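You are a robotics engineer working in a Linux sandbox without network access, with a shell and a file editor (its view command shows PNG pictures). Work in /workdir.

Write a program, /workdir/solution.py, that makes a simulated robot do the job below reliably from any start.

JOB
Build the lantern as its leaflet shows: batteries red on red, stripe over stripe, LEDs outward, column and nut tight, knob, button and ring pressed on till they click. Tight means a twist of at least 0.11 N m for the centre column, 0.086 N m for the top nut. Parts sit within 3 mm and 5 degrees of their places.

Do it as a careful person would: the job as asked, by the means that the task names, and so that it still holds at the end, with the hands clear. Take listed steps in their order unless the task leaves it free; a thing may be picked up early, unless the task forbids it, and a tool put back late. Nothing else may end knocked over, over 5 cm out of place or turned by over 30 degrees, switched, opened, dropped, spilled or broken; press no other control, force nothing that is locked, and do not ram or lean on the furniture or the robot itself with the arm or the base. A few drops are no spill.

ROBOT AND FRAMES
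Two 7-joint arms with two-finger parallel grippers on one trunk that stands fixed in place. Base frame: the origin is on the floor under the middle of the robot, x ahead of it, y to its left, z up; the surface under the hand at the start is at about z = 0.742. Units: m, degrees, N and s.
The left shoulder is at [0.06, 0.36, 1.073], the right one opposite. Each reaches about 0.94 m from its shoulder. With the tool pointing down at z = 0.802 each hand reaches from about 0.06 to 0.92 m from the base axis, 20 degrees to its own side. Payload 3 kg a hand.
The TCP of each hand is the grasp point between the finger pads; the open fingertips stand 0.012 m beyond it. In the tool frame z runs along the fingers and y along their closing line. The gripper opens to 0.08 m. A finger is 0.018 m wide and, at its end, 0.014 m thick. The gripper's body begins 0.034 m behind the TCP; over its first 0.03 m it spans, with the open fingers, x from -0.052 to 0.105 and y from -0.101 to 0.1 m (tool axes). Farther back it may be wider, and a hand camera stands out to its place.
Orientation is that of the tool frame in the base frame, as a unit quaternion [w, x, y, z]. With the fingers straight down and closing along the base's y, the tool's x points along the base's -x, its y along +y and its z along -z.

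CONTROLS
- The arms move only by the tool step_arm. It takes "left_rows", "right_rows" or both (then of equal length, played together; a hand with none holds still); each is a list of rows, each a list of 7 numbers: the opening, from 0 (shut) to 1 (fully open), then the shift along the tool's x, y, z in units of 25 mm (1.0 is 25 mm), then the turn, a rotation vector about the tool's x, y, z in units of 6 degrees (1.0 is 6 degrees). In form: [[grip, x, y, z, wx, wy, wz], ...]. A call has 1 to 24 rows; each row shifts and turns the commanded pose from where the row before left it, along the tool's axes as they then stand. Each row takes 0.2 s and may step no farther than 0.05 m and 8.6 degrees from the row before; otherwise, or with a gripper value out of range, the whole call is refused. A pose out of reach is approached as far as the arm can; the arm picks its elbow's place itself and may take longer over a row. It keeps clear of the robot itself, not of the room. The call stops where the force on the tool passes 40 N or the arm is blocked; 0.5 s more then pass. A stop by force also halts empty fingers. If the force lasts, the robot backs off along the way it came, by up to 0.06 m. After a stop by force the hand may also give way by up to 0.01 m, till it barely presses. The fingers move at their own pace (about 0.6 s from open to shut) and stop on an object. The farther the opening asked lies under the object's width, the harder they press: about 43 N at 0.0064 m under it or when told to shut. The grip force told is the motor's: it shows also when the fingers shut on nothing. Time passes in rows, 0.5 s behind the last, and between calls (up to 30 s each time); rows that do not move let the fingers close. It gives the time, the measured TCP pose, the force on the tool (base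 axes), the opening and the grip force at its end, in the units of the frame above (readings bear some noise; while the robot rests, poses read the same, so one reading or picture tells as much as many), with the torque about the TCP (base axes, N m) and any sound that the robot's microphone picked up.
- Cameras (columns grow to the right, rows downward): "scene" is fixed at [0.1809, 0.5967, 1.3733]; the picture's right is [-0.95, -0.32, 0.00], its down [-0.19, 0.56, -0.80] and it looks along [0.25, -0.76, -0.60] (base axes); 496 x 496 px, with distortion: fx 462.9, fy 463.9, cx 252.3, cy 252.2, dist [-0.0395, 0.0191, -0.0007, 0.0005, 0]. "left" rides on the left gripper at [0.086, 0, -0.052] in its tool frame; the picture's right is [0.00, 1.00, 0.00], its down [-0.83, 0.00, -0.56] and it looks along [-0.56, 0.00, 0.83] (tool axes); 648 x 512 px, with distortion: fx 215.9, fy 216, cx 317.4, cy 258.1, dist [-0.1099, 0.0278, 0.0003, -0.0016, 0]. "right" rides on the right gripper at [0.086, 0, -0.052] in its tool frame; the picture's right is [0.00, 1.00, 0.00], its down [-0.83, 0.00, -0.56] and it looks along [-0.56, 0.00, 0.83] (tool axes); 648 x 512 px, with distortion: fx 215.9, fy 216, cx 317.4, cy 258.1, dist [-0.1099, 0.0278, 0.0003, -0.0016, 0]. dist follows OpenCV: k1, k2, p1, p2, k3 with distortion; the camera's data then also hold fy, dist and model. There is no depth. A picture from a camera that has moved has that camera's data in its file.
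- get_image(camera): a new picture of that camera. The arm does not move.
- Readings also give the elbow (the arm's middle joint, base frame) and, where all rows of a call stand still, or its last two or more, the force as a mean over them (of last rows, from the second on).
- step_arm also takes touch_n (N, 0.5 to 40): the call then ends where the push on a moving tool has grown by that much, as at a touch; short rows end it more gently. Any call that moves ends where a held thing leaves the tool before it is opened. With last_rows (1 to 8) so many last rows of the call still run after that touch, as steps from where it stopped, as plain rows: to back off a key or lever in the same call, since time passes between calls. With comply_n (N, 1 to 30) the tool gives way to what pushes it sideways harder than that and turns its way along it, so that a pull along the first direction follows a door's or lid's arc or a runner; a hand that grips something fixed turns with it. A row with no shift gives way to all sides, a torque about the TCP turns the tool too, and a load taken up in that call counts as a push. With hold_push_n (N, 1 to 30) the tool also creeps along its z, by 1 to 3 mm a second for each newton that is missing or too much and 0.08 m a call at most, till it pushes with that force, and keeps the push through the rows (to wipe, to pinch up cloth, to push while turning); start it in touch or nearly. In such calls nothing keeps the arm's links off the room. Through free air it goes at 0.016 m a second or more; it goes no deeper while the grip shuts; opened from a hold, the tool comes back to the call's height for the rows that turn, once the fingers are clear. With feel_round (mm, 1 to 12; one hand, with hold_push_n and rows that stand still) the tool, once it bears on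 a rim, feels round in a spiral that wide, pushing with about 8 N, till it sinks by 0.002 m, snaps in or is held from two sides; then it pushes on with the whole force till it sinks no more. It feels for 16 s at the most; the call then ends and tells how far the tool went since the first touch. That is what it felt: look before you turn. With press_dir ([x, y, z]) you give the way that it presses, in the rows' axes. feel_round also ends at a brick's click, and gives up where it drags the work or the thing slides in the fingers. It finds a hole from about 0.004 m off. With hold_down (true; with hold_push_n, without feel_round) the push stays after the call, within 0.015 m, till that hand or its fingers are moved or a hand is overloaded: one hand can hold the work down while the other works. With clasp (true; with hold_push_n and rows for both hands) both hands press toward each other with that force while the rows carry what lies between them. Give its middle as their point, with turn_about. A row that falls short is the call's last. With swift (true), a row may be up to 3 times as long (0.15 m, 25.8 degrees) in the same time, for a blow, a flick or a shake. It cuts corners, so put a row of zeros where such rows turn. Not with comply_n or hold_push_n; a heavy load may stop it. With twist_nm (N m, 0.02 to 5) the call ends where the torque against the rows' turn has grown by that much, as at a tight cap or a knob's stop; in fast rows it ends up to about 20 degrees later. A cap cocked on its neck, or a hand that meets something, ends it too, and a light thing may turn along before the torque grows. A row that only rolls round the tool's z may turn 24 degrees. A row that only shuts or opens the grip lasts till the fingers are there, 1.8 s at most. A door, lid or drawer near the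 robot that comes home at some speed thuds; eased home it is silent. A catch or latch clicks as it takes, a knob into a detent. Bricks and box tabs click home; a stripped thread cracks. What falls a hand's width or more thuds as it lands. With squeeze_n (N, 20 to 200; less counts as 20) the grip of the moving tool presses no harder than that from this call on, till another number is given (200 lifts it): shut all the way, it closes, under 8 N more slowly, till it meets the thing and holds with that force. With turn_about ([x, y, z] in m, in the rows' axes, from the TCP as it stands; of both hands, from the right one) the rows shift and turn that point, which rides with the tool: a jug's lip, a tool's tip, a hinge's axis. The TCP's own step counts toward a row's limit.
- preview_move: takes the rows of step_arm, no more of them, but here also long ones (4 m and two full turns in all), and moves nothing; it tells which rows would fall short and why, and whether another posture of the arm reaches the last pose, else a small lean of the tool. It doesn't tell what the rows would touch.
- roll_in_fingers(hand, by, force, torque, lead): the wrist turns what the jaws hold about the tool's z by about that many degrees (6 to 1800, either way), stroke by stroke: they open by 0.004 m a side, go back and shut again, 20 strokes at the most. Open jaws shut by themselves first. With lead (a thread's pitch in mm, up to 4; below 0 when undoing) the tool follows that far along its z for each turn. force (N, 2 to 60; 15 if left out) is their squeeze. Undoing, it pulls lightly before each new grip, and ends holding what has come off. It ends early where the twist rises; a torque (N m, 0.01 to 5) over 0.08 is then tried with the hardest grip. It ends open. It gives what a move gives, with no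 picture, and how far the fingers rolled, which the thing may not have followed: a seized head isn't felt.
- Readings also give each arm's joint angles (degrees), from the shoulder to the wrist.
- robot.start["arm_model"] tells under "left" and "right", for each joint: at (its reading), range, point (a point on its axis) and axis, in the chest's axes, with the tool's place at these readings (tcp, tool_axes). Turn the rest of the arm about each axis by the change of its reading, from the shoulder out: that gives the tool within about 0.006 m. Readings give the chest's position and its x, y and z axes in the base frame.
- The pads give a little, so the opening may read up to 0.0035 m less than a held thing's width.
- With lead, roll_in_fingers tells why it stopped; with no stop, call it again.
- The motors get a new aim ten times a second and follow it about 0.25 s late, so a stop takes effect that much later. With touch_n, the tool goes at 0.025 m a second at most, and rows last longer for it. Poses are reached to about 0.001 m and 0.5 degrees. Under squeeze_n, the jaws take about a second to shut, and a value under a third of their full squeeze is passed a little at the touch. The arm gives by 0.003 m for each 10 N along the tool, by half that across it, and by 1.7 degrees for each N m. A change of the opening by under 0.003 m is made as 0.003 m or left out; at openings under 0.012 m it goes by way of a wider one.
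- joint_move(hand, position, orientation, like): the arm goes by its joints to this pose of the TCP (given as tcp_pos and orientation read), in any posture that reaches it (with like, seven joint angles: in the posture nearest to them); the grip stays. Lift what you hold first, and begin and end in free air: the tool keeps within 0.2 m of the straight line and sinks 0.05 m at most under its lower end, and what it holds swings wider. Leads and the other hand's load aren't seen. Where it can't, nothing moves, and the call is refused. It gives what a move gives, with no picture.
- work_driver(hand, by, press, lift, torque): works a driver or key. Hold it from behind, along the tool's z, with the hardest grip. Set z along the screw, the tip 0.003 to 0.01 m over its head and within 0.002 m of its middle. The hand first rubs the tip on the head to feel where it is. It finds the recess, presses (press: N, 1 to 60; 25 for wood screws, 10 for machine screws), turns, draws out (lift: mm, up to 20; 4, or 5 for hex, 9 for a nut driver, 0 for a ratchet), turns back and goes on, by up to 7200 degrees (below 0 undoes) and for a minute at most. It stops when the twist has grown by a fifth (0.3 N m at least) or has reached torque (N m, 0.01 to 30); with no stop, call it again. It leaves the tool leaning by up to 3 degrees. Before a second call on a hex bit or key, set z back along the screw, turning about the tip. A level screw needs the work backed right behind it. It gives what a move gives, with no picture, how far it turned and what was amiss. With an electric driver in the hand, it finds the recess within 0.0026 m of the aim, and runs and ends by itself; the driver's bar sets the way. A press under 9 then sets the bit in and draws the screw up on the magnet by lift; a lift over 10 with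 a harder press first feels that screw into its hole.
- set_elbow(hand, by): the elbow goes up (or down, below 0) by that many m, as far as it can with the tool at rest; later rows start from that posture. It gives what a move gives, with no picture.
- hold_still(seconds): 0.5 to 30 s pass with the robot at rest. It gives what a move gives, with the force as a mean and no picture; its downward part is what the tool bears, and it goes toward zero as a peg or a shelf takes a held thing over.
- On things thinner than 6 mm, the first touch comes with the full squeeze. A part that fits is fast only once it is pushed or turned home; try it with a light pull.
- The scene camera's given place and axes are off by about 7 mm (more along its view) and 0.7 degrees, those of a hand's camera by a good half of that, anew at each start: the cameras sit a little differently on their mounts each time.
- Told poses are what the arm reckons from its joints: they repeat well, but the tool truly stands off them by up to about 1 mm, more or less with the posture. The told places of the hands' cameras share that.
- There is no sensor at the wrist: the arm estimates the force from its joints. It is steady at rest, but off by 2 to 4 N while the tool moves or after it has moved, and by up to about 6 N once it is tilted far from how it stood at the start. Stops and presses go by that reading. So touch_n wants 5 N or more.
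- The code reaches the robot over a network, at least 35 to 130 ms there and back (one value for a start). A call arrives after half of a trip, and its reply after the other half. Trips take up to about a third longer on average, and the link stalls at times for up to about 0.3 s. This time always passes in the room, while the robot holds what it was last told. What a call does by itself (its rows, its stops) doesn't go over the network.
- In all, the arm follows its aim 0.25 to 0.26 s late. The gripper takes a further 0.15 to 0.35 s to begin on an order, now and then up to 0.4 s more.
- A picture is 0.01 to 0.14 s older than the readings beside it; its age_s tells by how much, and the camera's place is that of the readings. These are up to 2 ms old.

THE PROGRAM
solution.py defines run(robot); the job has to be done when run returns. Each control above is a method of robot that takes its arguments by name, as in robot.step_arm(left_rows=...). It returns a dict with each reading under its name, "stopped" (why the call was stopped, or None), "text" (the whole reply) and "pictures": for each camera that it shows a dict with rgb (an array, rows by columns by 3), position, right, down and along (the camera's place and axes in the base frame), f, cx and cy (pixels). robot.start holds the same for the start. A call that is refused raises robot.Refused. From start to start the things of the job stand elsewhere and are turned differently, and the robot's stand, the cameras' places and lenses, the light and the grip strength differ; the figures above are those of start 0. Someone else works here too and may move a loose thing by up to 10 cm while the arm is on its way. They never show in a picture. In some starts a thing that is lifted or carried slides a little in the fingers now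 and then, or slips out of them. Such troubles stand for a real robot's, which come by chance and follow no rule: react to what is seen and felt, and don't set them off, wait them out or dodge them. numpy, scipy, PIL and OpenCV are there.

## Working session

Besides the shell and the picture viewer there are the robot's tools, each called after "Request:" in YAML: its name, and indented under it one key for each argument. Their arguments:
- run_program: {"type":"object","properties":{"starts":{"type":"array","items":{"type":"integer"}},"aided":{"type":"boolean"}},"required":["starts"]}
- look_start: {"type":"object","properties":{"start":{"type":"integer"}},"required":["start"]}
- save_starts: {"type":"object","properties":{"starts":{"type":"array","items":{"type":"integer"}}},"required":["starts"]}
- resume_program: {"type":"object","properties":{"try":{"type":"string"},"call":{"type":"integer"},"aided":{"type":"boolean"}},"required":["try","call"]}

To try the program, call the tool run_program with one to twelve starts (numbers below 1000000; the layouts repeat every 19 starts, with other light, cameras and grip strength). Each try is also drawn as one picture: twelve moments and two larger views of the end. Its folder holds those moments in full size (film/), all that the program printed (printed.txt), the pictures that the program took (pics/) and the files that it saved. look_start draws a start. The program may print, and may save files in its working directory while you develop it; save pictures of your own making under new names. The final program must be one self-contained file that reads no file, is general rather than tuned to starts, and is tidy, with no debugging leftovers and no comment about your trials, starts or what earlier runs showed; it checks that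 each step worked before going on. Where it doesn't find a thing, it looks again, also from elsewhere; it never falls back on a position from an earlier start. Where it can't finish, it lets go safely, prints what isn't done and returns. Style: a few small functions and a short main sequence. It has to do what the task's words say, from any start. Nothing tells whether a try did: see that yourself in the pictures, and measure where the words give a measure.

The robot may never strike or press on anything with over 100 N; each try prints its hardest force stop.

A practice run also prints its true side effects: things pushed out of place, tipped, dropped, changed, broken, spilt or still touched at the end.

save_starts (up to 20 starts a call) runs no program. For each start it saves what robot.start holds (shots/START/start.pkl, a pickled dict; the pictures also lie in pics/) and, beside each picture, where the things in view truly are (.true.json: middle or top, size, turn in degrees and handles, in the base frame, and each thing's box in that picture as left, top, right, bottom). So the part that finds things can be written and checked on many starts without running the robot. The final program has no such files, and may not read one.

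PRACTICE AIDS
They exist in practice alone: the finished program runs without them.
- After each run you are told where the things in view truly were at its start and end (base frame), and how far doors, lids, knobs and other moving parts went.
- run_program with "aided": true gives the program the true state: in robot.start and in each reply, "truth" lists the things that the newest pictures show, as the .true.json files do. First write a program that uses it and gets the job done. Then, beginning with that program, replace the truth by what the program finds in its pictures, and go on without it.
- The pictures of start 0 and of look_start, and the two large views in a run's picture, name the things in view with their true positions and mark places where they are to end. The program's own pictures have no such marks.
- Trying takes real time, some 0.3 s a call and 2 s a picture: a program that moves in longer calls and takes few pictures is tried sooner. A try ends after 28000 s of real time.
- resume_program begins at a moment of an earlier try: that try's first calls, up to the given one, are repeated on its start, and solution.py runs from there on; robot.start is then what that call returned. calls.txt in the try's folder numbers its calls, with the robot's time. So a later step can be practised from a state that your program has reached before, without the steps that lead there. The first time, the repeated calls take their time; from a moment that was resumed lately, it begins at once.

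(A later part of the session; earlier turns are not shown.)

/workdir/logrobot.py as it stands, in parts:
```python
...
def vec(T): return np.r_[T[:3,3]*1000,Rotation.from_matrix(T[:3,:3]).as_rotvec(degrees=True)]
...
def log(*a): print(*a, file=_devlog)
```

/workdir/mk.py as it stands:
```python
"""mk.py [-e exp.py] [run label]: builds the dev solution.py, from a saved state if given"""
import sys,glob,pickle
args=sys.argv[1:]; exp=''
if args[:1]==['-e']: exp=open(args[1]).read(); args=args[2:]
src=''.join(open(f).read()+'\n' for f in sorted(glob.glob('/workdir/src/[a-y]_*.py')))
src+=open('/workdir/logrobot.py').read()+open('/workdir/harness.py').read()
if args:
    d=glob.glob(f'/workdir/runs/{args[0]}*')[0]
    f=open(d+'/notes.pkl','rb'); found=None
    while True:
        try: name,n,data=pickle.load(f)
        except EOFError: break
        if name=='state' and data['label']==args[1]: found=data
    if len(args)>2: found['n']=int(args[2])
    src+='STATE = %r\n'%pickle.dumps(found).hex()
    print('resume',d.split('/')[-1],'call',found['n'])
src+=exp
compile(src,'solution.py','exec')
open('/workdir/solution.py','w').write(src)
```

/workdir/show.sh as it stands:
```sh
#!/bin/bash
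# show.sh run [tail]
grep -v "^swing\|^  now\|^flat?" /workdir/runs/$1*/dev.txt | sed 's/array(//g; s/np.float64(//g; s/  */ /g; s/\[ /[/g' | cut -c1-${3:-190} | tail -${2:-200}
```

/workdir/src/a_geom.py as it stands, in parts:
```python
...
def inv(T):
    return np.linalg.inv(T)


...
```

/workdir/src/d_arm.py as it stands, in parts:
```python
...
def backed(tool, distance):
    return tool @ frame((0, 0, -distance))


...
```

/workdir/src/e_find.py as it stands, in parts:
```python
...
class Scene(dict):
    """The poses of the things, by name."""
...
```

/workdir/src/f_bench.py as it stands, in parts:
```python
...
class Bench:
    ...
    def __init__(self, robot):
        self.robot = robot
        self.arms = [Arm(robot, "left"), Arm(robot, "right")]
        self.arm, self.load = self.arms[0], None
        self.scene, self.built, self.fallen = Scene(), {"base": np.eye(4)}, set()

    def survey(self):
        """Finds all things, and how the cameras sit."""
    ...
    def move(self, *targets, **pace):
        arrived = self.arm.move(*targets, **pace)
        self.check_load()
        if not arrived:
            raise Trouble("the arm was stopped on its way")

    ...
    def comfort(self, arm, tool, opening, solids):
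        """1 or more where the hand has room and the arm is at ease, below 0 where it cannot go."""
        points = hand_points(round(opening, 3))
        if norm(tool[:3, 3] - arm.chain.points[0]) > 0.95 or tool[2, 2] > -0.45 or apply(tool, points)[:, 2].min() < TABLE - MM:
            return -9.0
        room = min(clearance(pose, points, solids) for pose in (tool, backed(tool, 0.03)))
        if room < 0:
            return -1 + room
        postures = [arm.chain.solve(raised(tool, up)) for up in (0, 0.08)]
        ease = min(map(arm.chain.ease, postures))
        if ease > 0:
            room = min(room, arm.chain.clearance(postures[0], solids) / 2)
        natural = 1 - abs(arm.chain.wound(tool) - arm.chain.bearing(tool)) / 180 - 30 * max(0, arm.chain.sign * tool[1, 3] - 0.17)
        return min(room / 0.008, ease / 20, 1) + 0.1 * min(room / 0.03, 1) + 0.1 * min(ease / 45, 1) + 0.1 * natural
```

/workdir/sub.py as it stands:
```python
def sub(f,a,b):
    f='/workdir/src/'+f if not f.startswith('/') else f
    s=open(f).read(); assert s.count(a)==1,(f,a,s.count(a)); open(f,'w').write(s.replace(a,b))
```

```bash
cd /workdir && cat src/g_handling.py src/h_steps.py src/i_main.py
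```

```text
# ---------------------------------------------------------------- taking things and putting them in place

PECKS = sorted(itertools.product(np.arange(-3, 4) * 1.2 * MM, np.arange(-2, 3) * MM), key=lambda p: np.hypot(p[0], 1.5 * p[1]))


def rack_of(name):
    return next((rack for rack in RACKS if name in RACKS[rack]), None)


def see_on_table(bench, name):
    """Corrects a thing's pose by a picture from near; a thing in a rack goes by its rack."""
    scene, seen = bench.scene, rack_of(name) or name
    options = dict(shift=0.001, turn=0.005, reaches=(4, 2.5, 2)) if rack_of(name) else {}
    pose, share = fit_standing([bench.arm.look()], kind_of(seen).looks, scene[seen], scene.covers(name, seen), **options)
    log("see", name, (pose - scene[seen])[:2, 3] * 1000, round(share, 2))
    if share < kind_of(seen).least:
        raise Lost(name, "is not where it was")
    scene[name] = pose @ inv(scene[seen]) @ scene[name]


def close_on(arm, name, grip):
    """Shuts the fingers on a thing; what they then hold, if it is as wide as it should be."""
    arm.grip(0, squeeze_n=part_of(name).squeeze)
    arm.dropped = False
    log("gripped", name, arm.side, round(arm.width * 1000, 1), vec(arm.pose), arm.joints, arm.reply["t"])
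    if abs(arm.width - grip.width) < 0.003 and arm.width > 0.0004:
        return Load(name, inv(grip.pose), arm.width)
    arm.grip(grip.opening)


def take(bench, plan):
    """Picks a thing up."""
    arm, name, grip, scene = plan.arm, plan.name, plan.grip, bench.scene
    bench.use(arm)
    scene[name], arm.opening = scene[name] @ plan.spin, grip.opening
    hover = raised(backed(scene[name] @ grip.pose, 0.025), 0.025)
    if name in bench.fallen:
        bench.travel(hover)
    else:
        bench.travel(pointing(hover[:3, 3], yaw_of(scene[name])) if family(name) == "board" else hover)
        see_on_table(bench, name)
    goal = scene[name] @ grip.pose
    bench.move(raised(backed(goal, 0.025), 0.025), backed(goal, 0.025))
    if not arm.probe(raised(goal, 0.004), 8, 0.0025):
        if name == "base" or lowest(goal, hand_points(round(grip.opening, 3))) < TABLE + 0.002:
            arm.settle(raised(goal, 0.004))
            arm.probe(raised(goal, -0.004), step=0.001)
            log("floor", (arm.pose - goal)[:3, 3] * 1000, arm.force)
            goal = raised(goal, (arm.pose - goal)[2, 3] + 0.0002)
        arm.settle(goal, 0.0006)
        bench.load = close_on(arm, name, grip)
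    if not bench.load:
        bench.move(backed(goal, 0.04), step=0.01)
        raise Lost(name, "was missed by the fingers")
    bench.load.pose[0, 3] = (inv(arm.pose) @ scene[name])[0, 3]
    bench.move(moved(arm.pose, 0.05 * (scene[name] if tilt_of(scene[name]) < 30 else np.eye(4))[:3, 2]), step=0.01)


def let_go(bench, pose):
    """Opens the fingers on a thing that now stands at the pose, and draws the hand back."""
    arm, load = bench.arm, bench.load
    bench.load, bench.scene[load.name] = None, pose
    arm.grip(min(load.width + part_of(load.name).free * MM, 0.08))
    bench.move(backed(arm.pose, 0.05), step=0.01)


def touch_table(bench, tool):
    """Lowers the held thing onto a free spot, with the tool as given over the origin; tells how much too soon it touched."""
    arm, load = bench.arm, bench.load
    spot, solids = free_spot(bench, load.name, arm) * (1, 1, 0), bench.obstacles(arm, load.name)

    def worth(goal):
        """A lying thing is best left with its foot toward the robot."""
        return (min(bench.comfort(arm, goal, load.width + 0.016, solids), 0.7) + 0.2 * (goal @ load.pose)[0, 2]
                - abs(wrap(heading(goal) - heading(arm.pose))) / 2000)

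    goal = max((frame(spot, yaw) @ tool for yaw in ROUND[::2]), key=worth)
    bench.travel(raised(goal, 0.02))
    arm.probe(raised(goal, -0.004), step=0.001)
    bench.check_load()
    log("table", load.name, vec(goal), (arm.pose - goal)[:3, 3] * 1000)
    return (arm.pose - goal)[2, 3]


def set_down(bench):
    """Puts the held thing on a free spot, as near as can be to the way it should lie."""
    load = bench.load
    touch_table(bench, setting_down(load.name, load.pose)[1])
    pose = bench.arm.pose @ load.pose
    let_go(bench, laid_flat(kind_of(load.name), pose))
    bench.fallen.discard(load.name)
    if tilt_of(pose) > 3:
        raise Lost(load.name, "has to be found again")


def shift(bench, name):
    """Moves a thing to a free spot; False if no hand can do so."""
    plan = plan_shift(bench, name)
    log("shift", name, round(plan.worth, 2), plan.arm and (vec(plan.grip.pose), setting_down(name, inv(plan.grip.pose))[0]))
    if plan.worth > 0:
        take(bench, plan)
        set_down(bench)
    return plan.worth > 0


def push(bench, name):
    """Pushes a thing into the open, where it has to be found again; False if no hand can do so."""
    arm, tool, way = plan_push(bench, name)
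    log("push", name, arm and (arm.side, vec(tool), way * 1000))
    if not arm:
        return False
    bench.use(arm)
    arm.opening = 0
    bench.travel(raised(backed(tool, 0.025), 0.025))
    bench.move(backed(tool, 0.025))
    if not arm.probe(raised(tool, 0.004), 8, 0.0025):
        arm.settle(raised(tool, 0.004), 0.0008)
        arm.probe(raised(tool, -0.004), step=0.001)
        log("floor", (arm.pose - tool)[:3, 3] * 1000, arm.force)
        arm.probe(moved(raised(tool, (arm.pose - tool)[2, 3] - 0.0003), way), 12, 0.004)
        log("pushed", (arm.pose - tool)[:3, 3] * 1000, arm.force, arm.reply["stopped"])
    gone = (arm.pose - tool)[:3, 3] * (1, 1, 0)
    bench.move(moved(arm.pose, -0.003 * way / norm(way)), backed(arm.pose, 0.05), step=0.01)
    raise Lost(name, "has to be found again", moved(bench.scene[name], gone))


def meeting(bench, second):
    """Where the working hand shows its load to the other one, which is to take it by the second grip, and both hands' poses."""
    giver, taker, load = bench.arm, bench.other(bench.arm), bench.load
    solids, options = bench.scene.solids(load.name), []
    spins = [spin for spin in part_of(load.name).spins[:len(ROUND)] if abs((load.pose @ spin @ second.pose)[1, 1]) < 0.1]
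    for x, y, height, spin in itertools.product((0.5, 0.56, 0.62), (-0.1, 0, 0.1), (0.13, 0.18, 0.23, 0.3), spins):
        given = pointing((x, y, TABLE + height), 90 * giver.chain.sign, 45)
        taken = given @ load.pose @ spin @ second.pose
        ease = min(bench.comfort(arm, raised(tool, -0.03), 0.03, solids) for arm, tool in ((giver, given), (taker, taken)))
        options.append((min(ease, 1.2) + 3 * min(norm((given - bench.scene["base"])[:2, 3]), 0.18) - height, given, taken))
    log("meeting", round(max(o[0] for o in options), 2))
    return max(options, key=lambda option: option[0])[1:]


def hand_over(bench, second):
    """Passes the held thing to the other hand."""
    giver, taker, name = bench.arm, bench.other(bench.arm), bench.load.name
    given, taken = meeting(bench, second)
    bench.travel(given)
    goal, taker.opening, load = giver.pose @ inv(given) @ taken, second.opening, None
    helper = copy.copy(bench)
    helper.arm, helper.load = taker, None
    helper.travel(backed(goal, 0.12))
    if taker.move(backed(goal, 0.025), step=0.02) and not taker.probe(goal, 8, 0.0025):
        taker.settle(goal, 0.0006)
        load = close_on(taker, name, second)
    giver.read(taker.reply)
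    log("handed", vec(giver.pose), giver.joints, giver.force, taker.force, giver.width, taker.reply["stopped"])
    if load:
        giver.grip(giver.width + 0.012)
        bench.arm, bench.load = taker, load
    idle = helper.arm = bench.other(bench.arm)
    idle.move(backed(idle.pose, 0.03), backed(idle.pose, 0.12), step=0.015)
    helper.park()
    bench.arm.read(idle.reply)
    bench.check_load()
    if not load:
        set_down(bench)


def see_lantern(bench):
    """Corrects the lantern's pose by the uppermost of its large parts; False if that had to be searched for."""
    arm, load, scene = bench.arm, bench.load, bench.scene
    top = next(name for name in ("hood", "deck", "base") if name in bench.built)
    covers = scene.covers(*list(bench.built)[:list(bench.built).index(top) + 1], load.name) + covers_of(load.name, arm.pose @ load.pose)
    pose, share = fit_standing([arm.look()], KINDS[top].looks, scene[top], covers, turn=0.001 if top == "hood" else 0.1)
    log("lantern", top, vec(inv(scene[top]) @ pose)[[0, 1, 5]], round(share, 2))
    if share <= 0.4:
        views, (x, y, z) = [], scene[top][:3, 3]
        for turn in (-40, 40):
            bench.travel(pointing((x, y, LOOKOUT + 0.04), arm.chain.bearing(scene[top]) + turn) @ frame((-0.04, 0, 0)))
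            views.append(arm.look())
        pose, score = search(KINDS[top], views, norm(GRID[..., :2] - (x, y)) < 0.13, [], z - TABLE)
        log("lantern searched", vec(inv(scene[top]) @ pose)[[0, 1, 5]], round(score, 2))
        if score < KINDS[top].least:
            raise Trouble("the lantern is nowhere to be seen")
        pose = frame(pose[:3, 3], yaw_of(scene[top] if top == "hood" else pose))
    bench.set_lantern(pose @ inv(bench.built[top]))
    return share > 0.4


def feel_in(bench, goal, pecks):
    """Lowers the held part to the goal, or beside it by one peck after the other; tells if it got there."""
    arm, part = bench.arm, part_of(bench.load.name)
    up = part.rim + 10
    bench.move(raised(goal, part.over * MM), raised(goal, (up + 5) * MM))
    for peck in pecks:
        aim = moved(goal, apply(frame(yaw=heading(goal)), (*peck, 0)))
        arm.settle(raised(aim, up * MM))
        touched = arm.probe(raised(aim, (part.stop - 7) * MM), step=0.001 if part.rim < 30 else 0.002)
        bench.check_load()
        high = (arm.pose - aim)[2, 3] / MM
        log("lower", bench.load.name, np.array(peck) * 1000, touched, "high", round(high - part.stop, 1), (arm.pose - aim)[:2, 3] * 1000, arm.force, arm.joints)
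        if touched and high < part.stop + 3:
            return True
        up = max(high, part.rim) + 3
        bench.move(raised(arm.pose, (up - high) * MM), step=0.01)
    return False


def lower(bench, place):
    """Lines the held part up over its place and lowers it; if it stays too high, it may have slid down in the fingers."""
    load = bench.load
    back = 0.065 if load.name in ("deck", "hood", "nut", "ring") else 0
    for pecks in (PECKS[:3], PECKS[:15], PECKS):
        for _ in range(2):
            bench.travel(raised(bench.scene["base"] @ place @ inv(load.pose), part_of(load.name).over * MM) @ frame((-back, 0, 0)))
            if see_lantern(bench):
                break
        if feel_in(bench, bench.scene["base"] @ place @ inv(load.pose), pecks):
            return
        slid = touch_table(bench, frame((0, 0, TABLE)) @ inv(load.pose))
        load.pose = moved(load.pose, (0, 0, slid * (abs(slid) > 0.001)))
    raise Trouble(f"the {load.name} does not go in")


def free_up(bench, name, targets, snug):
    """Moves a part that is hard to get at, or else a loose thing that stands in its way; False if nothing can be moved."""
    scene, racked = bench.scene, rack_of(name) and name not in bench.fallen
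    if not racked and shift(bench, name):
        return True
    loose = [other for other in LOOSE if other not in (name, *bench.built)]
    plan = plan_direct(bench, name, targets, snug, loose) if racked else plan_shift(bench, name, loose)
    if plan.worth > 0.25 and loose:
        hand = scene[name] @ plan.spin @ plan.grip.pose, hand_points(round(plan.grip.opening, 3))
        if shift(bench, min(loose, key=lambda other: clearance(*hand, solids_of(other, scene[other]), 0.1))):
            return True
    return not racked and push(bench, name)


def fetch(bench, kind, targets, snug, enough):
    """Gets a part of a kind into a hand and returns the number of its target; None if something had to be moved first."""
    names = [name for name in bench.scene if family(name) == kind and name not in bench.built]
    plan = best(plan_direct(bench, name, targets, snug) for name in names)
    if plan.worth < enough and part_of(kind).passing:
        plan = best([plan] + [plan_passing(bench, name, targets, snug) for name in names])
    log("plan", plan.name, round(plan.worth, 2), bool(plan.second))
    if plan.worth < enough and any(free_up(bench, name, targets, snug) for name in names):
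        return None
    if plan.worth < 0:
        raise Trouble(f"no hand can get at the {kind}")
    take(bench, plan)
    if plan.second:
        hand_over(bench, plan.second)
    return plan.target


def bring(bench, kind, places, snug=()):
    """Fetches a part and lowers it into one of its places; the hand still holds it, unless it fell right into place."""
    for attempt in range(14):
        try:
            targets = [raised(bench.scene["base"] @ place, part_of(kind).stop * MM) for place in places]
            k = fetch(bench, kind, targets, snug, 0.25 if attempt < 5 else 0.05)
            if k is not None:
                lower(bench, places[k])
                bench.built[bench.load.name] = places[k]
                return bench.load.name
        except Lost as lost:
            log("lost:", lost)
            seat = bench.scene["base"] @ places[0]
            bench.look_for(lost.name, *lost.likely or [bench.scene[lost.name]], *[seat] * (family(lost.name) == kind))
            offset = inv(seat) @ bench.scene[lost.name]
            if kind in ("retainer", "globe") and norm(offset[:3, 3]) < 0.003 and tilt_of(offset) < 5:
                bench.built[kind] = places[0]
                return kind
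    raise Trouble(f"the {kind} could not be brought")
# ---------------------------------------------------------------- the steps of the leaflet

COLUMN_TIP, NUT_TOP = TABLE + 0.183, TABLE + 0.1707


def seat(x, y, z, turns=(0,), about=0):
    """The poses that a part may take in the lantern's frame; sizes in mm."""
    return [frame(yaw=about) @ frame((x * MM, y * MM, z * MM), turn) for turn in turns]


def leave(bench):
    if bench.load:
        let_go(bench, bench.scene["base"] @ bench.built[bench.load.name])


def make_room(bench, name):
    """Moves the base to where both arms reach it well and there is room all round."""
    for _ in range(4):
        try:
            if norm(free_spot(bench, name, bench.arm) - bench.scene[name][:3, 3]) < 0.05 or not shift(bench, name):
                return
        except Lost as lost:
            bench.look_for(name, *lost.likely)


def put(bench, kind, places, snug=()):
    bring(bench, kind, places, snug)
    leave(bench)


def press(bench, name, top):
    """Presses on a part with the shut fingertips, ever harder, till it clicks."""
    arm = bench.arm
    goal = pointing(raised(top, FINGERTIPS)[:3, 3], heading(arm.pose))
    arm.opening = 0
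    bench.move(raised(goal, 0.03))
    arm.grip(0)
    arm.settle(raised(goal, 0.006))
    touched = arm.probe(raised(goal, -0.004), step=0.001)
    log("press", name, touched, (arm.pose - goal)[:3, 3] * 1000, arm.heard)
    for force in (15, 22, 30, 39):
        if not touched or "snap" in arm.heard:
            break
        if force <= 30:
            arm.follow([arm.pose] * 6, hold_push_n=force)
        else:
            arm.probe(raised(arm.pose, -0.016), force, 0.001)
        log("  pressed", force, arm.force, (arm.pose - goal)[:3, 3] * 1000, arm.heard)
    bench.move(raised(arm.pose, 0.04), step=0.005)
    if "snap" not in arm.heard:
        raise Trouble(f"the {name} does not click")


def press_on(bench, name, places):
    for arm in bench.arms:
        arm.heard = ""
    put(bench, name, places, ["deck"])
    press(bench, name, raised(bench.scene[name], kind_of(name).corners[:, 2].max() + 0.0012))


def run_down(bench, name):
    """Rolls a threaded part in the fingers till it meets its seat."""
    arm = bench.arm
    for _ in range(12):
        reply = arm.read(bench.robot.roll_in_fingers(hand=arm.side, by=1800, force=15, torque=0.05, lead=1.25))
        log("roll", name, vec(arm.pose), arm.joints, reply.get("fingers rolled"), reply["stopped"])
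        arm.opening = arm.width
        if reply["stopped"]:
            return
    raise Trouble(f"the {name} does not come to its seat")


def tighten(bench, name, axis, push):
    """Turns a seated part on till the twist is well over what is asked, pressing the lantern to the table."""
    arm, stops = bench.arm, 0
    for _ in range(5):
        arm.grip(0, squeeze_n=200)
        arm.follow([arm.pose] * 4, hold_push_n=push)
        start = arm.pose
        stopped = not arm.follow([start @ frame(yaw=2 * k) for k in range(1, 24)], hold_push_n=push, twist_nm=0.2)
        turned = wrap(heading(start) - heading(arm.pose))
        log("tighten", name, round(arm.width * 1000, 1), stopped, round(turned, 1), vec(arm.pose), arm.reply["stopped"])
        stops += stopped and "torque" in arm.reply["stopped"]
        if stops == 2:
            return
    raise Trouble(f"the {name} does not get tight")


def screw_on(bench, name, places):
    """Runs the column or the nut down its thread, feels whether it is home, and tightens it."""
    bring(bench, name, places)
    arm, load, bench.load = bench.arm, bench.load, None
    axis, slid = pointing(arm.pose[:3, 3], heading(arm.pose)), load.pose[2, 3] - part_of(name).placing[0].pose[2, 3]
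    if slid > 0.002:
        arm.grip(load.width + 0.008)
        arm.settle(raised(axis, -slid))
    for _ in range(4):
        run_down(bench, name)
        axis = pointing(arm.pose[:3, 3], heading(axis))
        if name == "column":
            arm.grip(0.024)
            arm.settle(axis)
            arm.probe(raised(axis, -0.03), step=0.001)
            high = arm.pose[2, 3] - PALM - COLUMN_TIP
        else:
            arm.grip(0.04)
            bench.move(raised(axis, 0.016))
            arm.grip(0.016)
            arm.probe(axis, step=0.001)
            high = arm.pose[2, 3] - FINGERTIPS - NUT_TOP
            bench.move(raised(arm.pose, 0.003))
            arm.grip(0.04)
            arm.settle(raised(axis, NUT_TOP + 0.0043 + high - axis[2, 3]))
        log("home?", name, round(high * 1000, 1))
        if high < 0.0015:
            break
        arm.settle(axis)
    else:
        raise Trouble(f"the {name} sticks on its thread")
    tighten(bench, name, axis, 14 if name == "column" else 12)
    bench.load = load
    bench.set_lantern(frame((*arm.pose[:2, 3], TABLE), yaw_of(bench.scene["base"])))
    leave(bench)
    see_turn(bench)


def see_turn(bench):
    """Finds how the lantern stands after a screw may have turned it along."""
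    arm, base = bench.arm, bench.scene["base"]
    bench.travel(pointing(raised(base, 0.24)[:3, 3], arm.chain.bearing(base)) @ frame((0.06, 0, 0)))
    view = arm.look()
    pieces = KINDS["deck"].looks[:1] + [(cylinder(7, 36, 50, y=40), RED), (block(30, 0, -8, 12, y=-50), WARM)]
    covers = [c for name in ("hood", "retainer") if name in bench.built for c in covers_of(name, bench.scene[name])]
    masks = [view.open_pixels(covers)]
    deck = max((bench.scene["deck"] @ frame(yaw=yaw) for yaw in range(-180, 180, 6)),
               key=lambda pose: edge_support([view], masks, pieces[:1], pose, 3))
    deck, share = fit_standing([view], pieces[:1], deck, covers, shift=0.001)
    deck = deck @ frame(yaw=-90 * round(yaw_of(inv(bench.scene["deck"]) @ deck) / 90))
    log("turn", vec(inv(bench.scene["deck"]) @ deck), round(share, 2))
    bench.set_lantern(deck @ inv(bench.built["deck"]))


STEPS = [
    (make_room, "base"),
    *[(put, "battery", seat(0, y, 5), ["base"]) for y in (19.3, -19.3)],
    (put, "deck", seat(0, 0, 10), ["base"]),
    (press_on, "button", seat(0, 40, 46, ALONG)),
    (press_on, "knob", seat(0, -40, 46, ALONG)),
    *[(put, "board", seat(-15, 0, 50, about=turn), list(RACKS["board rack"])) for turn in (0, 90, 180, 270)],
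    (screw_on, "column", seat(0, 0, 7, ROUND)),
    (put, "retainer", seat(0, 0, 114, ROUND), ["column"]),
    (put, "globe", seat(0, 0, 46, ROUND), ["column", "retainer"]),
    *[(put, "rod", seat(31, 31, 46, range(15, 76, 10), about=turn)) for turn in (0, 90, 180, 270)],
    (put, "hood", seat(0, 0, 131, ROUND)),
    (screw_on, "nut", seat(0, 0, 159, ROUND)),
    (press_on, "ring", seat(0, 0, 174.5, ACROSS)),
]
# ---------------------------------------------------------------- the job

def run(robot):
    bench, steps = Bench(robot), list(STEPS)
    try:
        bench.survey()
        while steps:
            step, *details = steps[0]
            step(bench, *details)
            steps.pop(0)
    except (Trouble, robot.Refused) as trouble:
        print(f"Stopped, because {trouble}. Not done:", ", ".join(step[1] for step in steps))
    for tidy in [set_down] * bool(bench.load) + [Bench.park]:
        with contextlib.suppress(Trouble, robot.Refused):
            tidy(bench)
```

```bash
cd /workdir && cat src/b_vision.py harness.py logrobot.py
```

```text
# ---------------------------------------------------------------- pictures and outline fitting

CAMERA = frame((0.0864, 0, -0.0512), 0, -34.21) @ frame(yaw=90)
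# Weights of red, green, blue, of thin bright lines and of greyness, by which an outline stands out.
LIGHT, DARK, RIDGE = np.array([[.8, .2, 0, 0, 0], [-.3, -.3, -.4, 0, 0], [0, 0, 0, 2, 0]], np.float32)
GREEN, RED, BLUE = np.array([[0, 1, -1, 0, 0], [.35, -.35, 0, 0, 0], [0, 0, 1, 0, 0]], np.float32)
WARM, YELLOW, GREY = np.array([[1, 0, -1, 0, 0], [.5, .5, -1, 0, 0], [0, 0, 0, 0, 1]], np.float32)


def cylinder(radius, z0, z1=None, x=0.0, y=0.0):
    """Corner points of an upright cylinder, or of a disc; sizes in mm."""
    a = np.linspace(0, 2 * np.pi, 40, endpoint=False)
    rims = [np.c_[x + radius * np.cos(a), y + radius * np.sin(a), np.full(40, z)] for z in (z0, z1) if z is not None]
    return np.vstack(rims) * MM


def block(sx, sy, z0, z1=None, x=0.0, y=0.0, corner=0.0):
    """Corner points of a block with rounded upright edges, or of a flat patch; sizes in mm."""
    a = np.radians(np.concatenate([90 * k + np.linspace(0, 90, 7 if corner else 1) for k in range(4)]))
    signs = np.repeat([[1, 1], [-1, 1], [-1, -1], [1, -1]], len(a) // 4, axis=0)
    xy = signs * [sx / 2 - corner, sy / 2 - corner] + corner * np.c_[np.cos(a), np.sin(a)] + [x, y]
    return np.vstack([np.c_[xy, np.full(len(xy), z)] for z in (z0, z1) if z is not None]) * MM


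def sample(image, uv):
    uv = uv.astype(np.float32)
    return cv2.remap(image, uv[..., 0], uv[..., 1], cv2.INTER_NEAREST if image.dtype == np.uint8 else cv2.INTER_CUBIC)


class View:
    """A hand camera's picture, freed of lens distortion, with the tool pose at which it was taken."""

    def __init__(self, picture, tool, width, mount):
        self.K = np.array([[picture["f"], 0, picture["cx"]], [0, picture["fy"], picture["cy"]], [0, 0, 1]])
        size = picture["rgb"].shape[1::-1]
        maps = cv2.initUndistortRectifyMap(self.K, np.array(picture["dist"], float), None, self.K, size, cv2.CV_32FC1)
        rgb = cv2.remap(picture["rgb"].astype(np.float32), *maps, cv2.INTER_CUBIC)
        lines = cv2.morphologyEx(cv2.GaussianBlur(rgb[..., 0], (0, 0), 0.8), cv2.MORPH_TOPHAT,
                                 cv2.getStructuringElement(cv2.MORPH_ELLIPSE, (9, 9)))
        smooth = cv2.GaussianBlur(rgb, (0, 0), 0.6)
        grey = cv2.morphologyEx(-100 * np.ptp(smooth, axis=2) / (smooth.max(2) + 10), cv2.MORPH_OPEN, np.ones((3, 3)))
        self.image, self.layers = np.dstack([rgb, lines, grey]), {}
        self.tool, self.width, self.mount = tool, width, mount

    @property
    def camera(self):
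        return self.tool @ self.mount

    def pixels(self, points):
        """Pixels of points that are given in the camera's frame."""
        return points[..., :2] / np.maximum(points[..., 2:], 1e-3) * self.K.diagonal()[:2] + self.K[:2, 2]

    def project(self, points):
        return self.pixels(apply(inv(self.camera), points))

    def layer(self, colour):
        if tuple(colour) not in self.layers:
            self.layers[tuple(colour)] = self.image @ colour
        return self.layers[tuple(colour)]

    def open_pixels(self, covers=()):
        """A mask of what is hidden neither by the hand nor by convex covers, given by their corners."""
        mask = np.zeros(self.image.shape[:2], np.uint8)
        mask[4:-4, 4:-4] = 1
        half = self.width / 2 / MM
        hand = [block(44, 200, -34, -40)]
        for side in (1, -1):
            hand += [block(17.6, 14.2, -5.8, 10, y=side * (half + 7.1)),
                     np.vstack([block(17.6, 6, -5.8, y=side * (half + 11.5)), block(21, 26, -34, y=side * (half + 13)),
                                block(21, 12, -20, y=side * (half + 20))])]
        for corners in [apply(self.tool, piece) for piece in hand] + list(covers):
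            hull = cv2.convexHull(self.project(corners).round().astype(np.int32))
            cv2.fillConvexPoly(mask, hull, 0)
        return cv2.erode(mask, np.ones((3, 3), np.uint8))


def outline(view, corners, to_camera, spacing=2.0):
    """Points along the outline of a convex piece, their pixels, and the outward normals there."""
    uv = view.pixels(apply(to_camera, corners))
    a = cv2.convexHull(uv.astype(np.float32), returnPoints=False).ravel()
    b = np.roll(a, -1)
    length = norm(uv[b] - uv[a]) + 1e-9
    ends = np.cumsum(length)
    count = int(np.clip(ends[-1] / spacing, 12, 250))
    at = (np.arange(count) + 0.5) * ends[-1] / count
    k = np.searchsorted(ends, at)
    t = ((ends[k] - at) / length[k])[:, None]
    points = t * corners[a[k]] + (1 - t) * corners[b[k]]
    along = (uv[b[k]] - uv[a[k]]) / length[k, None]
    return points, view.pixels(apply(to_camera, points)), np.c_[along[:, 1], -along[:, 0]]


def faces_away(corners, to_camera):
    """Whether a piece is a flat patch that is seen from behind."""
    normal = np.cross(corners[1] - corners[0], corners[-1] - corners[0])
    flat = np.abs((corners - corners[0]) @ normal).max() < 1e-6 * norm(normal)
    return flat and apply(to_camera, corners[0]) @ (to_camera[:3, :3] @ normal) > 0


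def find_edges(view, pieces, to_camera, reach, mask=None):
    """Looks across each outline for the step in its colour: model points, edge pixels, normals, step sizes."""
    steps = np.arange(-reach - 1.5, reach + 1.51, 0.5)
    found = []
    for corners, colour in pieces:
        points, uv, normal = outline(view, corners, to_camera)
        profile = sample(view.layer(colour), uv[:, None] + steps[None, :, None] * normal[:, None])
        slope = -ndimage.gaussian_filter1d(profile, 1.5, axis=1, order=1, mode="nearest") * 2
        k = np.argmax(slope[:, 2:-2] * (1 - 0.4 * (steps[2:-2] / (reach + 1)) ** 2), axis=1) + 2
        rows = np.arange(len(k))
        k = k - 1 + np.argmax([slope[rows, k + d] for d in (-1, 0, 1)], axis=0)
        before, peak, after = (slope[rows, k + d] for d in (-1, 0, 1))
        offset = steps[k] + 0.25 * (before - after) / np.minimum(before - 2 * peak + after, -1e-6)
        strength = np.where((peak >= before) & (peak >= after), peak, 0)
        keep = np.ones(len(k), bool) if mask is None else sample(mask, uv[None])[0] > 0
        keep &= not faces_away(corners, to_camera)
        edge = uv + np.clip(offset, -99, 99)[:, None] * normal
        found.append([column[keep] for column in (points, edge, normal, strength)])
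    return [np.concatenate(column) for column in zip(*found)]


def fit(sightings, spread, reaches=(8, 4, 2.5, 2), weakest=2.5):
    """Fits parameters x, from zero and of the given spread, so that outlines lie on edges.

    A sighting is (view, mask, pieces, place), where place(x) is the pieces' pose in the camera's frame.
    Returns x and, for each sighting, the share of its outline that is matched.
    """
    spread = np.array(spread, float)
    x = np.zeros(len(spread))
    for reach in reaches:
        edges = [find_edges(view, pieces, place(x * spread), reach, mask) for view, mask, pieces, place in sightings]
        trust = [np.clip(e[3] / weakest - 0.5, 0, 1.5) / 1.5 for e in edges]

        def misfit(x):
            return [((view.pixels(apply(place(x * spread), points)) - uv) * normal).sum(1)
                    for (view, _, _, place), (points, uv, normal, _) in zip(sightings, edges)]

        r = np.concatenate(misfit(x))
        J = np.array([(np.concatenate(misfit(x + 0.01 * e)) - r) / 0.01 for e in np.eye(len(x))]).T
        step = np.zeros(len(x))
        for scale in np.geomspace(reach, max(reach / 4, 0.5), 6):
            weight = np.concatenate(trust) / (1 + ((r + J @ step) / scale) ** 2) ** 2
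            step = -np.linalg.solve(J.T @ (J * weight[:, None]) + np.eye(len(x)), J.T @ (weight * r) + x)
        x = x + step
    return x * spread, [float(np.sum(t * (np.abs(r) < 1.2)) / max(len(t), 10)) for t, r in zip(trust, misfit(x))]


def fit_standing(views, pieces, pose, covers=(), shift=0.004, turn=0.1, **options):
    """The pose of a thing that has slid or turned a little on the table, and the share of its outline that is matched."""
    def placed(x):
        return nudged(pose, [x[0], x[1], 0, 0, 0, x[2]])

    sightings = [(v, v.open_pixels(covers), pieces, lambda x, c=inv(v.camera): c @ placed(x)) for v in views]
    x, shares = fit(sightings, [shift, shift, turn], **options)
    return placed(x), float(np.mean(shares))


def finger_pieces(width):
    half = width / 2 / MM
    return [piece for side in (1, -1) for piece in (
        (block(18.9, 8.8, -4.5, 9.8, x=-0.65, y=side * (half + 5.0)), DARK),
        (block(0.02, 5.05, -4.5, 10.0, x=8.8, y=side * (half + 11.92)), LIGHT))]


def mount_by_fingers(view):
    """A first guess of how a camera sits on its hand."""
    tries = []
    for dx, dy in itertools.product((-0.006, 0, 0.006), repeat=2):
        start = CAMERA @ frame((dx, dy, 0))
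        x, shares = fit([(view, None, finger_pieces(view.width), lambda x: inv(start @ frame(x)))], [0.005] * 3,
                        reaches=(12, 8, 4, 2))
        tries.append((shares[0], start @ frame(x)))
    return max(tries, key=lambda t: t[0])[1]


def calibrate(views, things):
    """How a camera truly sits on its hand, from the fingers and from things (pieces, pose) seen from several sides."""
    start = views[0].mount
    sightings = []
    for view in views:
        sightings.append((view, None, finger_pieces(view.width), lambda x: inv(start @ twist(x[:6]))))
        mask = view.open_pixels()
        for k, (pieces, pose) in enumerate(things):
            def place(x, tool=view.tool, pose=pose, k=6 + 3 * k):
                return inv(tool @ start @ twist(x[:6])) @ pose @ twist([x[k], x[k + 1], 0, 0, 0, x[k + 2]])
            sightings.append((view, mask, pieces, place))
    x, _ = fit(sightings, [0.004] * 3 + [0.007] * 3 + [0.004, 0.004, 0.05] * len(things), reaches=(8, 4, 2.5, 2))
    return start @ twist(x[:6])
import traceback as _tb
STATE = None; COUNT = 99
def save_state(B, k, given=None):
    label = STEPS[k - 1][1] if k else 'survey'
    same = [s[1] for s in STEPS]
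    if k and same.count(label) > 1: label += ' %d' % same[:k].count(label)
    label = given or label
    B.robot.note('state', dict(load=B.load and vars(B.load), label=label, k=k, scene=dict(B.scene), built=B.built, fallen=B.fallen, arm=B.arms.index(B.arm),
        arms=[dict(mount=a.mount, opening=a.opening) for a in B.arms],
        start={k: B.robot.start[k] for k in ('arm_model', 'chest position')}, n=B.robot.n))
    B.robot.note('mounts', {a.side: a.mount for a in B.arms})
    log('== state', label, 'call', B.robot.n, 't %.0f' % B.arm.reply['t'], 'cpu %.0f' % time.process_time())
def begin(robot):
    robot = Logged(robot)
    if STATE is None:
        B = Bench(robot); B.survey(); save_state(B, 0); return B, 0
    S = _pickle.loads(bytes.fromhex(STATE))
    robot.start = {**S['start'], **robot.start}; robot.n = S['n']
    if 'left_tcp_pos' not in robot.start: robot.start.update(robot.hold_still(seconds=0.5))
    B = Bench(robot); B.scene.update(S['scene']); B.built = S['built']; B.fallen = S.get('fallen', set()); B.arm = B.arms[S['arm']]
    for a, d in zip(B.arms, S['arms']): a.mount, a.opening = d['mount'], d['opening']
    B.robot.note('mounts', {a.side: a.mount for a in B.arms})
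    return B, S['k']
def tell(B, *names):
    rep = B.robot.get_image(camera='scene')
    log('   truth', [(t['name'][-8:], [round(v * 1000) for v in t['centre'][:2]], t['yaw'], t['tilt'], round((t['foot_top_z'][0] - TABLE) * 1000))
                       for t in rep.get('truth', []) if any(n in t['name'] for n in names)], 'mine', vec(B.scene['base'])[[0, 1, 5]])
def run(robot):
    B, first = begin(robot); k = first
    try:
        for k in range(first, min(len(STEPS), first + COUNT)):
            step, *details = STEPS[k]
            step(B, *details)
            if 'truth' in B.arm.reply: tell(B, 'lantern base', details[0].rstrip(' 1234'))
            save_state(B, k + 1)
        B.park()
        print('ALL DONE')
    except Exception:
        print('FAILED', STEPS[k][1], 'at call', B.robot.n); _tb.print_exc(limit=-2, file=__import__('sys').stdout); say(B.arm); B.arm.look(); save_state(B, k, 'failed')

import pickle as _pickle
class Logged:
    def __init__(self, robot):
        self._r = robot; self.start = robot.start; self.Refused = robot.Refused; self.n = 0
        self._f = open('log.pkl', 'wb')
        _pickle.dump(('start', {}, {k: v for k, v in robot.start.items() if k != 'pictures'}), self._f)
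    def note(self, name, data):
        with open('notes.pkl','ab') as f: _pickle.dump((name, self.n, data), f)
    def __getattr__(self, name):
        def call(**kw):
            rep = getattr(self._r, name)(**kw)
            self.n += 1
            _pickle.dump((name, kw, {k: v for k, v in rep.items() if k != 'pictures'}), self._f); self._f.flush()
            return rep
        return call
np.set_printoptions(precision=2,suppress=True,linewidth=200)
def vec(T): return np.r_[T[:3,3]*1000,Rotation.from_matrix(T[:3,:3]).as_rotvec(degrees=True)]
def extras(rep):
    return [l for l in rep['text'].split('\n') if not l.startswith(('t:','left_','right_','chest','left joints','right joints','stops so far','truth'))]
def say(A,*a):
    log('#%d'%getattr(A.robot,'n',0),*a, 'pos',np.round((A.pose[:3,3]-[0,0,TABLE])*1000,1),'F',A.force,'T',A.reply[A.side+'_torque'],'w',A.width,A.reply[A.side+'_grasp_force'],[e[:170] for e in extras(A.reply) if 'changed by as much' not in e] or '')
def truth(robot,name):
    return [frame((*t['centre'][:2],t['foot_top_z'][0]),t['yaw']) for t in robot.start['truth'] if t['name']==name]
def viewpose(target,yaw,lean,dist):
    T=pointing((0,0,0),yaw,lean); C=T@CAMERA
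    return moved(T,np.array(target)-C[:3,2]*dist-C[:3,3])
_devlog = open('dev.txt', 'w', buffering=1)
def log(*a): print(*a, file=_devlog)
```

```bash
cd /workdir && ./show.sh 036 400 170 | head -60; ls runs | tail -8; cat x_d.py
```

```text
push board 3 ('left', [679.72, 156.52, 756.89, -39.46, -145.44, -10.57]), [14.84, -26.07, -0. ]))
unwound [619.9 329.8 1119.8 0.36 179.77 -0.36] [-121.7 -0.5 124.5 110.9 0.8 68.6 2.2] None
floor [-0.12 -0.32 -0.79] [-2.2 1.3 4.3]
pushed [3.38 -5.62 -0.79] [1.1 -2.5 2.8] stopped in row 4 (left hand): the force on the tool changed by as much as was asked; the commanded pose now lies on the row's lin
unwound [620.1 329.8 1119.6 0. 179.77 0. ] [-17.6 0.3 20.8 110.9 -0.1 68.5 3.2] None
look for board 3 [0.7 0.15] 3 0.54 ([695.31, 155.69, 742.8 , 46.99, 80.82, -46.99]), [712.63, 125.27, 743.1 ]), 90)
shift board 3 -1.0 None
== state free call 617 t 1169 cpu 8
shift board 3 -1.0 None
lost [0, 200] the board 3 was missed by the fingers
look for board 3 [0.7 0.16] 3 0.54 ([695.43, 155.37, 742.8 , 46.95, 80.84, -46.95]), [712.78, 124.97, 743.1 ]), 90)
shift board 3 -1.0 None
lost [1, 200] the board 3 was missed by the fingers
look for board 3 [0.7 0.16] 3 0.54 ([695.42, 155.3 , 742.8 , 46.85, 80.88, -46.85]), [712.84, 124.94, 743.1 ]), 90)
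shift board 3 -1.0 None
lost [1, 20] the board 3 was missed by the fingers
look for board 3 [0.7 0.16] 3 0.54 ([695.08, 155.29, 742.8 , 46.94, 80.84, -46.94]), [712.43, 124.89, 743.1 ]), 90)
shift board 3 -1.0 None
lost [0, 200] the board 3 was missed by the fingers
look for board 3 [0.7 0.16] 3 0.54 ([695.18, 155.45, 742.8 , 46.96, 80.83, -46.96]), [712.52, 125.05, 743.1 ]), 90)
shift board 3 -1.0 None
lost [1, 200] the board 3 was missed by the fingers
look for board 3 [0.7 0.16] 3 0.54 ([695.16, 155.49, 742.8 , 46.96, 80.83, -46.96]), [712.5 , 125.08, 743.1 ]), 90)
shift board 3 -1.0 None
lost [1, 20] the board 3 was missed by the fingers
look for board 3 [0.7 0.16] 3 0.54 ([695.19, 155.37, 742.8 , 46.9 , 80.86, -46.9 ]), [712.56, 124.99, 743.1 ]), 90)
shift board 3 -1.0 None
floor [-0.78 0.87 1.2 ] [3.3 0.2 1. ]
gripped board 3 left 13.0 [709.7 129.7 755.2 90.99 155.18 -0.18] [22.6 50.6 -3.5 90.7 4.6 38.7 -44. ] 1402.3
SURVIVED [0, 200]
table board 3 [534.52 300. 754. 0. 180. 0. ] [0.48 0.2 0.7 ]
floor [0.16 0.1 1. ] [0.7 2.5 0.6]
gripped board 3 left 13.0 [536.1 300.4 754.8 -0.18 -179.66 -0. ] [22.7 28.6 -12. 137.5 21.7 15.8 -9. ] 1448.3
SURVIVED [1, 200]
table board 3 [535.59 300. 754. 0. 180. 0. ] [-0.29 -0.4 0.9 ]
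floor [-0.25 -0.04 1. ] [2. 2. 0.7]
gripped board 3 left 13.2 [534.9 299.8 754.8 0.54 180. 0. ] [24.5 28.7 -13.2 137.7 24.4 15.5 -11. ] 1489.5
SURVIVED [1, 20]
table board 3 [535.15 300. 754. 0. 180. 0. ] [0.95 -0.5 0.9 ]
floor [0.55 -0.5 0.9 ] [0.5 1.2 1.3]
gripped board 3 left 13.0 [535.8 299.6 754.8 0. 180. 0. ] [20.4 28.3 -10. 138. 18.6 14.9 -6.4] 1532.1
SURVIVED [0, 200]
table board 3 [534.85 300. 754. 0. 180. 0. ] [0.65 -0.4 0.9 ]
floor [-0.21 0.5 1. ] [0.1 1.7 -0.5]
gripped board 3 left 13.0 [536.1 299.2 754.8 0. 179.89 0. ] [24.8 28.8 -13.4 137.5 24.7 15.5 -10.8] 1575.3
SURVIVED [1, 200]
table board 3 [535.51 300. 754. 0. 180. 0. ] [0.29 0.1 0.8 ]
floor [0.21 -0.5 0.8 ] [-0.5 2.2 -0.5]
gripped board 3 left 13.2 [535.8 299.7 754.9 0. 180. 0. ] [23.8 28.7 -12.7 137.7 23.3 15.4 -9.9] 1622.2
SURVIVED [1, 20]
table board 3 [535.51 300. 754. 0. 180. 0. ] [0.89 -0.7 1. ]
floor [0.17 -0.03 0.8 ] [1.3 -0.4 1.3]
gripped board 3 left 13.0 [535.9 299.1 754.8 0. 179.43 0. ] [17. 27.9 -7.2 138.5 14. 13.6 -3. ] 1664.3
SURVIVED [0, 200]
table board 3 [535.09 300. 754. 0. 180. 0. ] [0.51 0.3 1.2 ]
floor [-0.29 0.16 0.9 ] [-0.3 1.6 -0.1]
gripped board 3 left 13.0 [535.3 299.9 754.8 0.18 179.66 0. ] [22.7 28.5 -11.7 138. 22.1 14.8 -9.1] 1710.1
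SURVIVED [1, 200]
table board 3 [534.88 300. 754. 0. 180. 0. ] [0.72 0.2 0.8 ]
floor [-0.65 -0.18 0.8 ] [1.2 1.7 0.5]
029_start38
030_start38
031_start38
032_start38
033_start38
034_start39
035_start39
036_start39
def true_board(B):
    for _ in range(2):
        rep = B.robot.get_image(camera=B.arm.side)
        T = [t for t in rep['truth'] if t['name'] == 'led board' and t['tilt'] > 45]
        if T: return T[0]
_close = close_on
MODE = [0, 200]
def close_on(arm, name, grip):
    if MODE[0]:
        arm.probe(raised(arm.pose, -0.003), step=0.001)
        arm.move(raised(arm.pose, -0.001))
    PARTS['board'].squeeze = MODE[1]
    return _close(arm, name, grip)
def run(robot):
    B, k = begin(robot); name = 'board 3'
    for f in (push, shift):
        try: f(B, name)
        except Lost as l: B.look_for(name, *l.likely or [B.scene[name]])
    save_state(B, k, 'free')
    targets = [B.scene['base'] @ p for p in STEPS[6][2]]
    for i in range(18):
        MODE[:] = [(0, 200), (1, 200), (1, 20)][i % 3]
        try:
            plan = plan_passing(B, name, targets, [])
            if plan.worth < 0.3: shift(B, name)
            take(B, plan); home = B.arm.pose
            given = moved(pointing(home[:3, 3], heading(home) - 60, 45), (-0.02, -0.03, 0.2))
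            B.travel(given); B.move(raised(given, -0.05)); B.travel(home)
            log('SURVIVED', MODE)
            touch_table(B, setting_down(name, B.load.pose)[1]); pose = B.arm.pose @ B.load.pose
            let_go(B, laid_flat(kind_of(name), pose))
        except Lost as l:
            log('lost', MODE, l); B.look_for(name, *l.likely or [B.scene[name]])
```

```bash
cd /workdir && cat sub.py && python3 - <<'E'
from sub import sub
sub('src/f_bench.py','''        self.scene, self.built, self.fallen = Scene(), {"base": np.eye(4)}, set()
''','''        self.scene, self.built, self.fallen = Scene(), {"base": np.eye(4)}, set()
        self.failed = []        # tool poses that did not do what they should
''')
sub('src/f_bench.py','''        return min(room / 0.008, ease / 20, 1) + 0.1 * min(room / 0.03, 1) + 0.1 * min(ease / 45, 1) + 0.1 * natural''',
'''        doubt = 0.2 ** sum(np.abs((tool - pose) * (1, 1, 1, 50)).max() < 0.2 for pose in self.failed)
        return doubt * (min(room / 0.008, ease / 20, 1) + 0.1 * (min(room / 0.03, 1) + min(ease / 45, 1) + natural))''')
sub('src/g_handling.py','''    if not bench.load:
        bench.move(backed(goal, 0.04), step=0.01)
''','''    if not bench.load:
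        bench.failed.append(goal)
        bench.move(backed(goal, 0.04), step=0.01)
''')
sub('src/g_handling.py','''    gone = (arm.pose - tool)[:3, 3] * (1, 1, 0)
''','''    gone = (arm.pose - tool)[:3, 3] * (1, 1, 0)
    bench.failed.append(tool)
''')
sub('src/f_bench.py','''        arrived = self.arm.move(*targets, **pace)
''','''        arrived = self.arm.move(*targets, **pace)
        if np.abs((self.arm.pose - targets[-1]) * (1, 1, 1, 10)).max() > 0.04: log("SHORT", vec(inv(targets[-1]) @ self.arm.pose), self.arm.joints, self.arm.reply["stopped"])
''')
E
python3 mk.py
```

```text
def sub(f,a,b):
    f='/workdir/src/'+f if not f.startswith('/') else f
    s=open(f).read(); assert s.count(a)==1,(f,a,s.count(a)); open(f,'w').write(s.replace(a,b))
Traceback (most recent call last):
  File "<stdin>", line 2, in <module>
  File "/workdir/sub.py", line 3, in sub
    s=open(f).read(); assert s.count(a)==1,(f,a,s.count(a)); open(f,'w').write(s.replace(a,b))
      ~~~~^^^
FileNotFoundError: [Errno 2] No such file or directory: '/workdir/src/src/f_bench.py'
```

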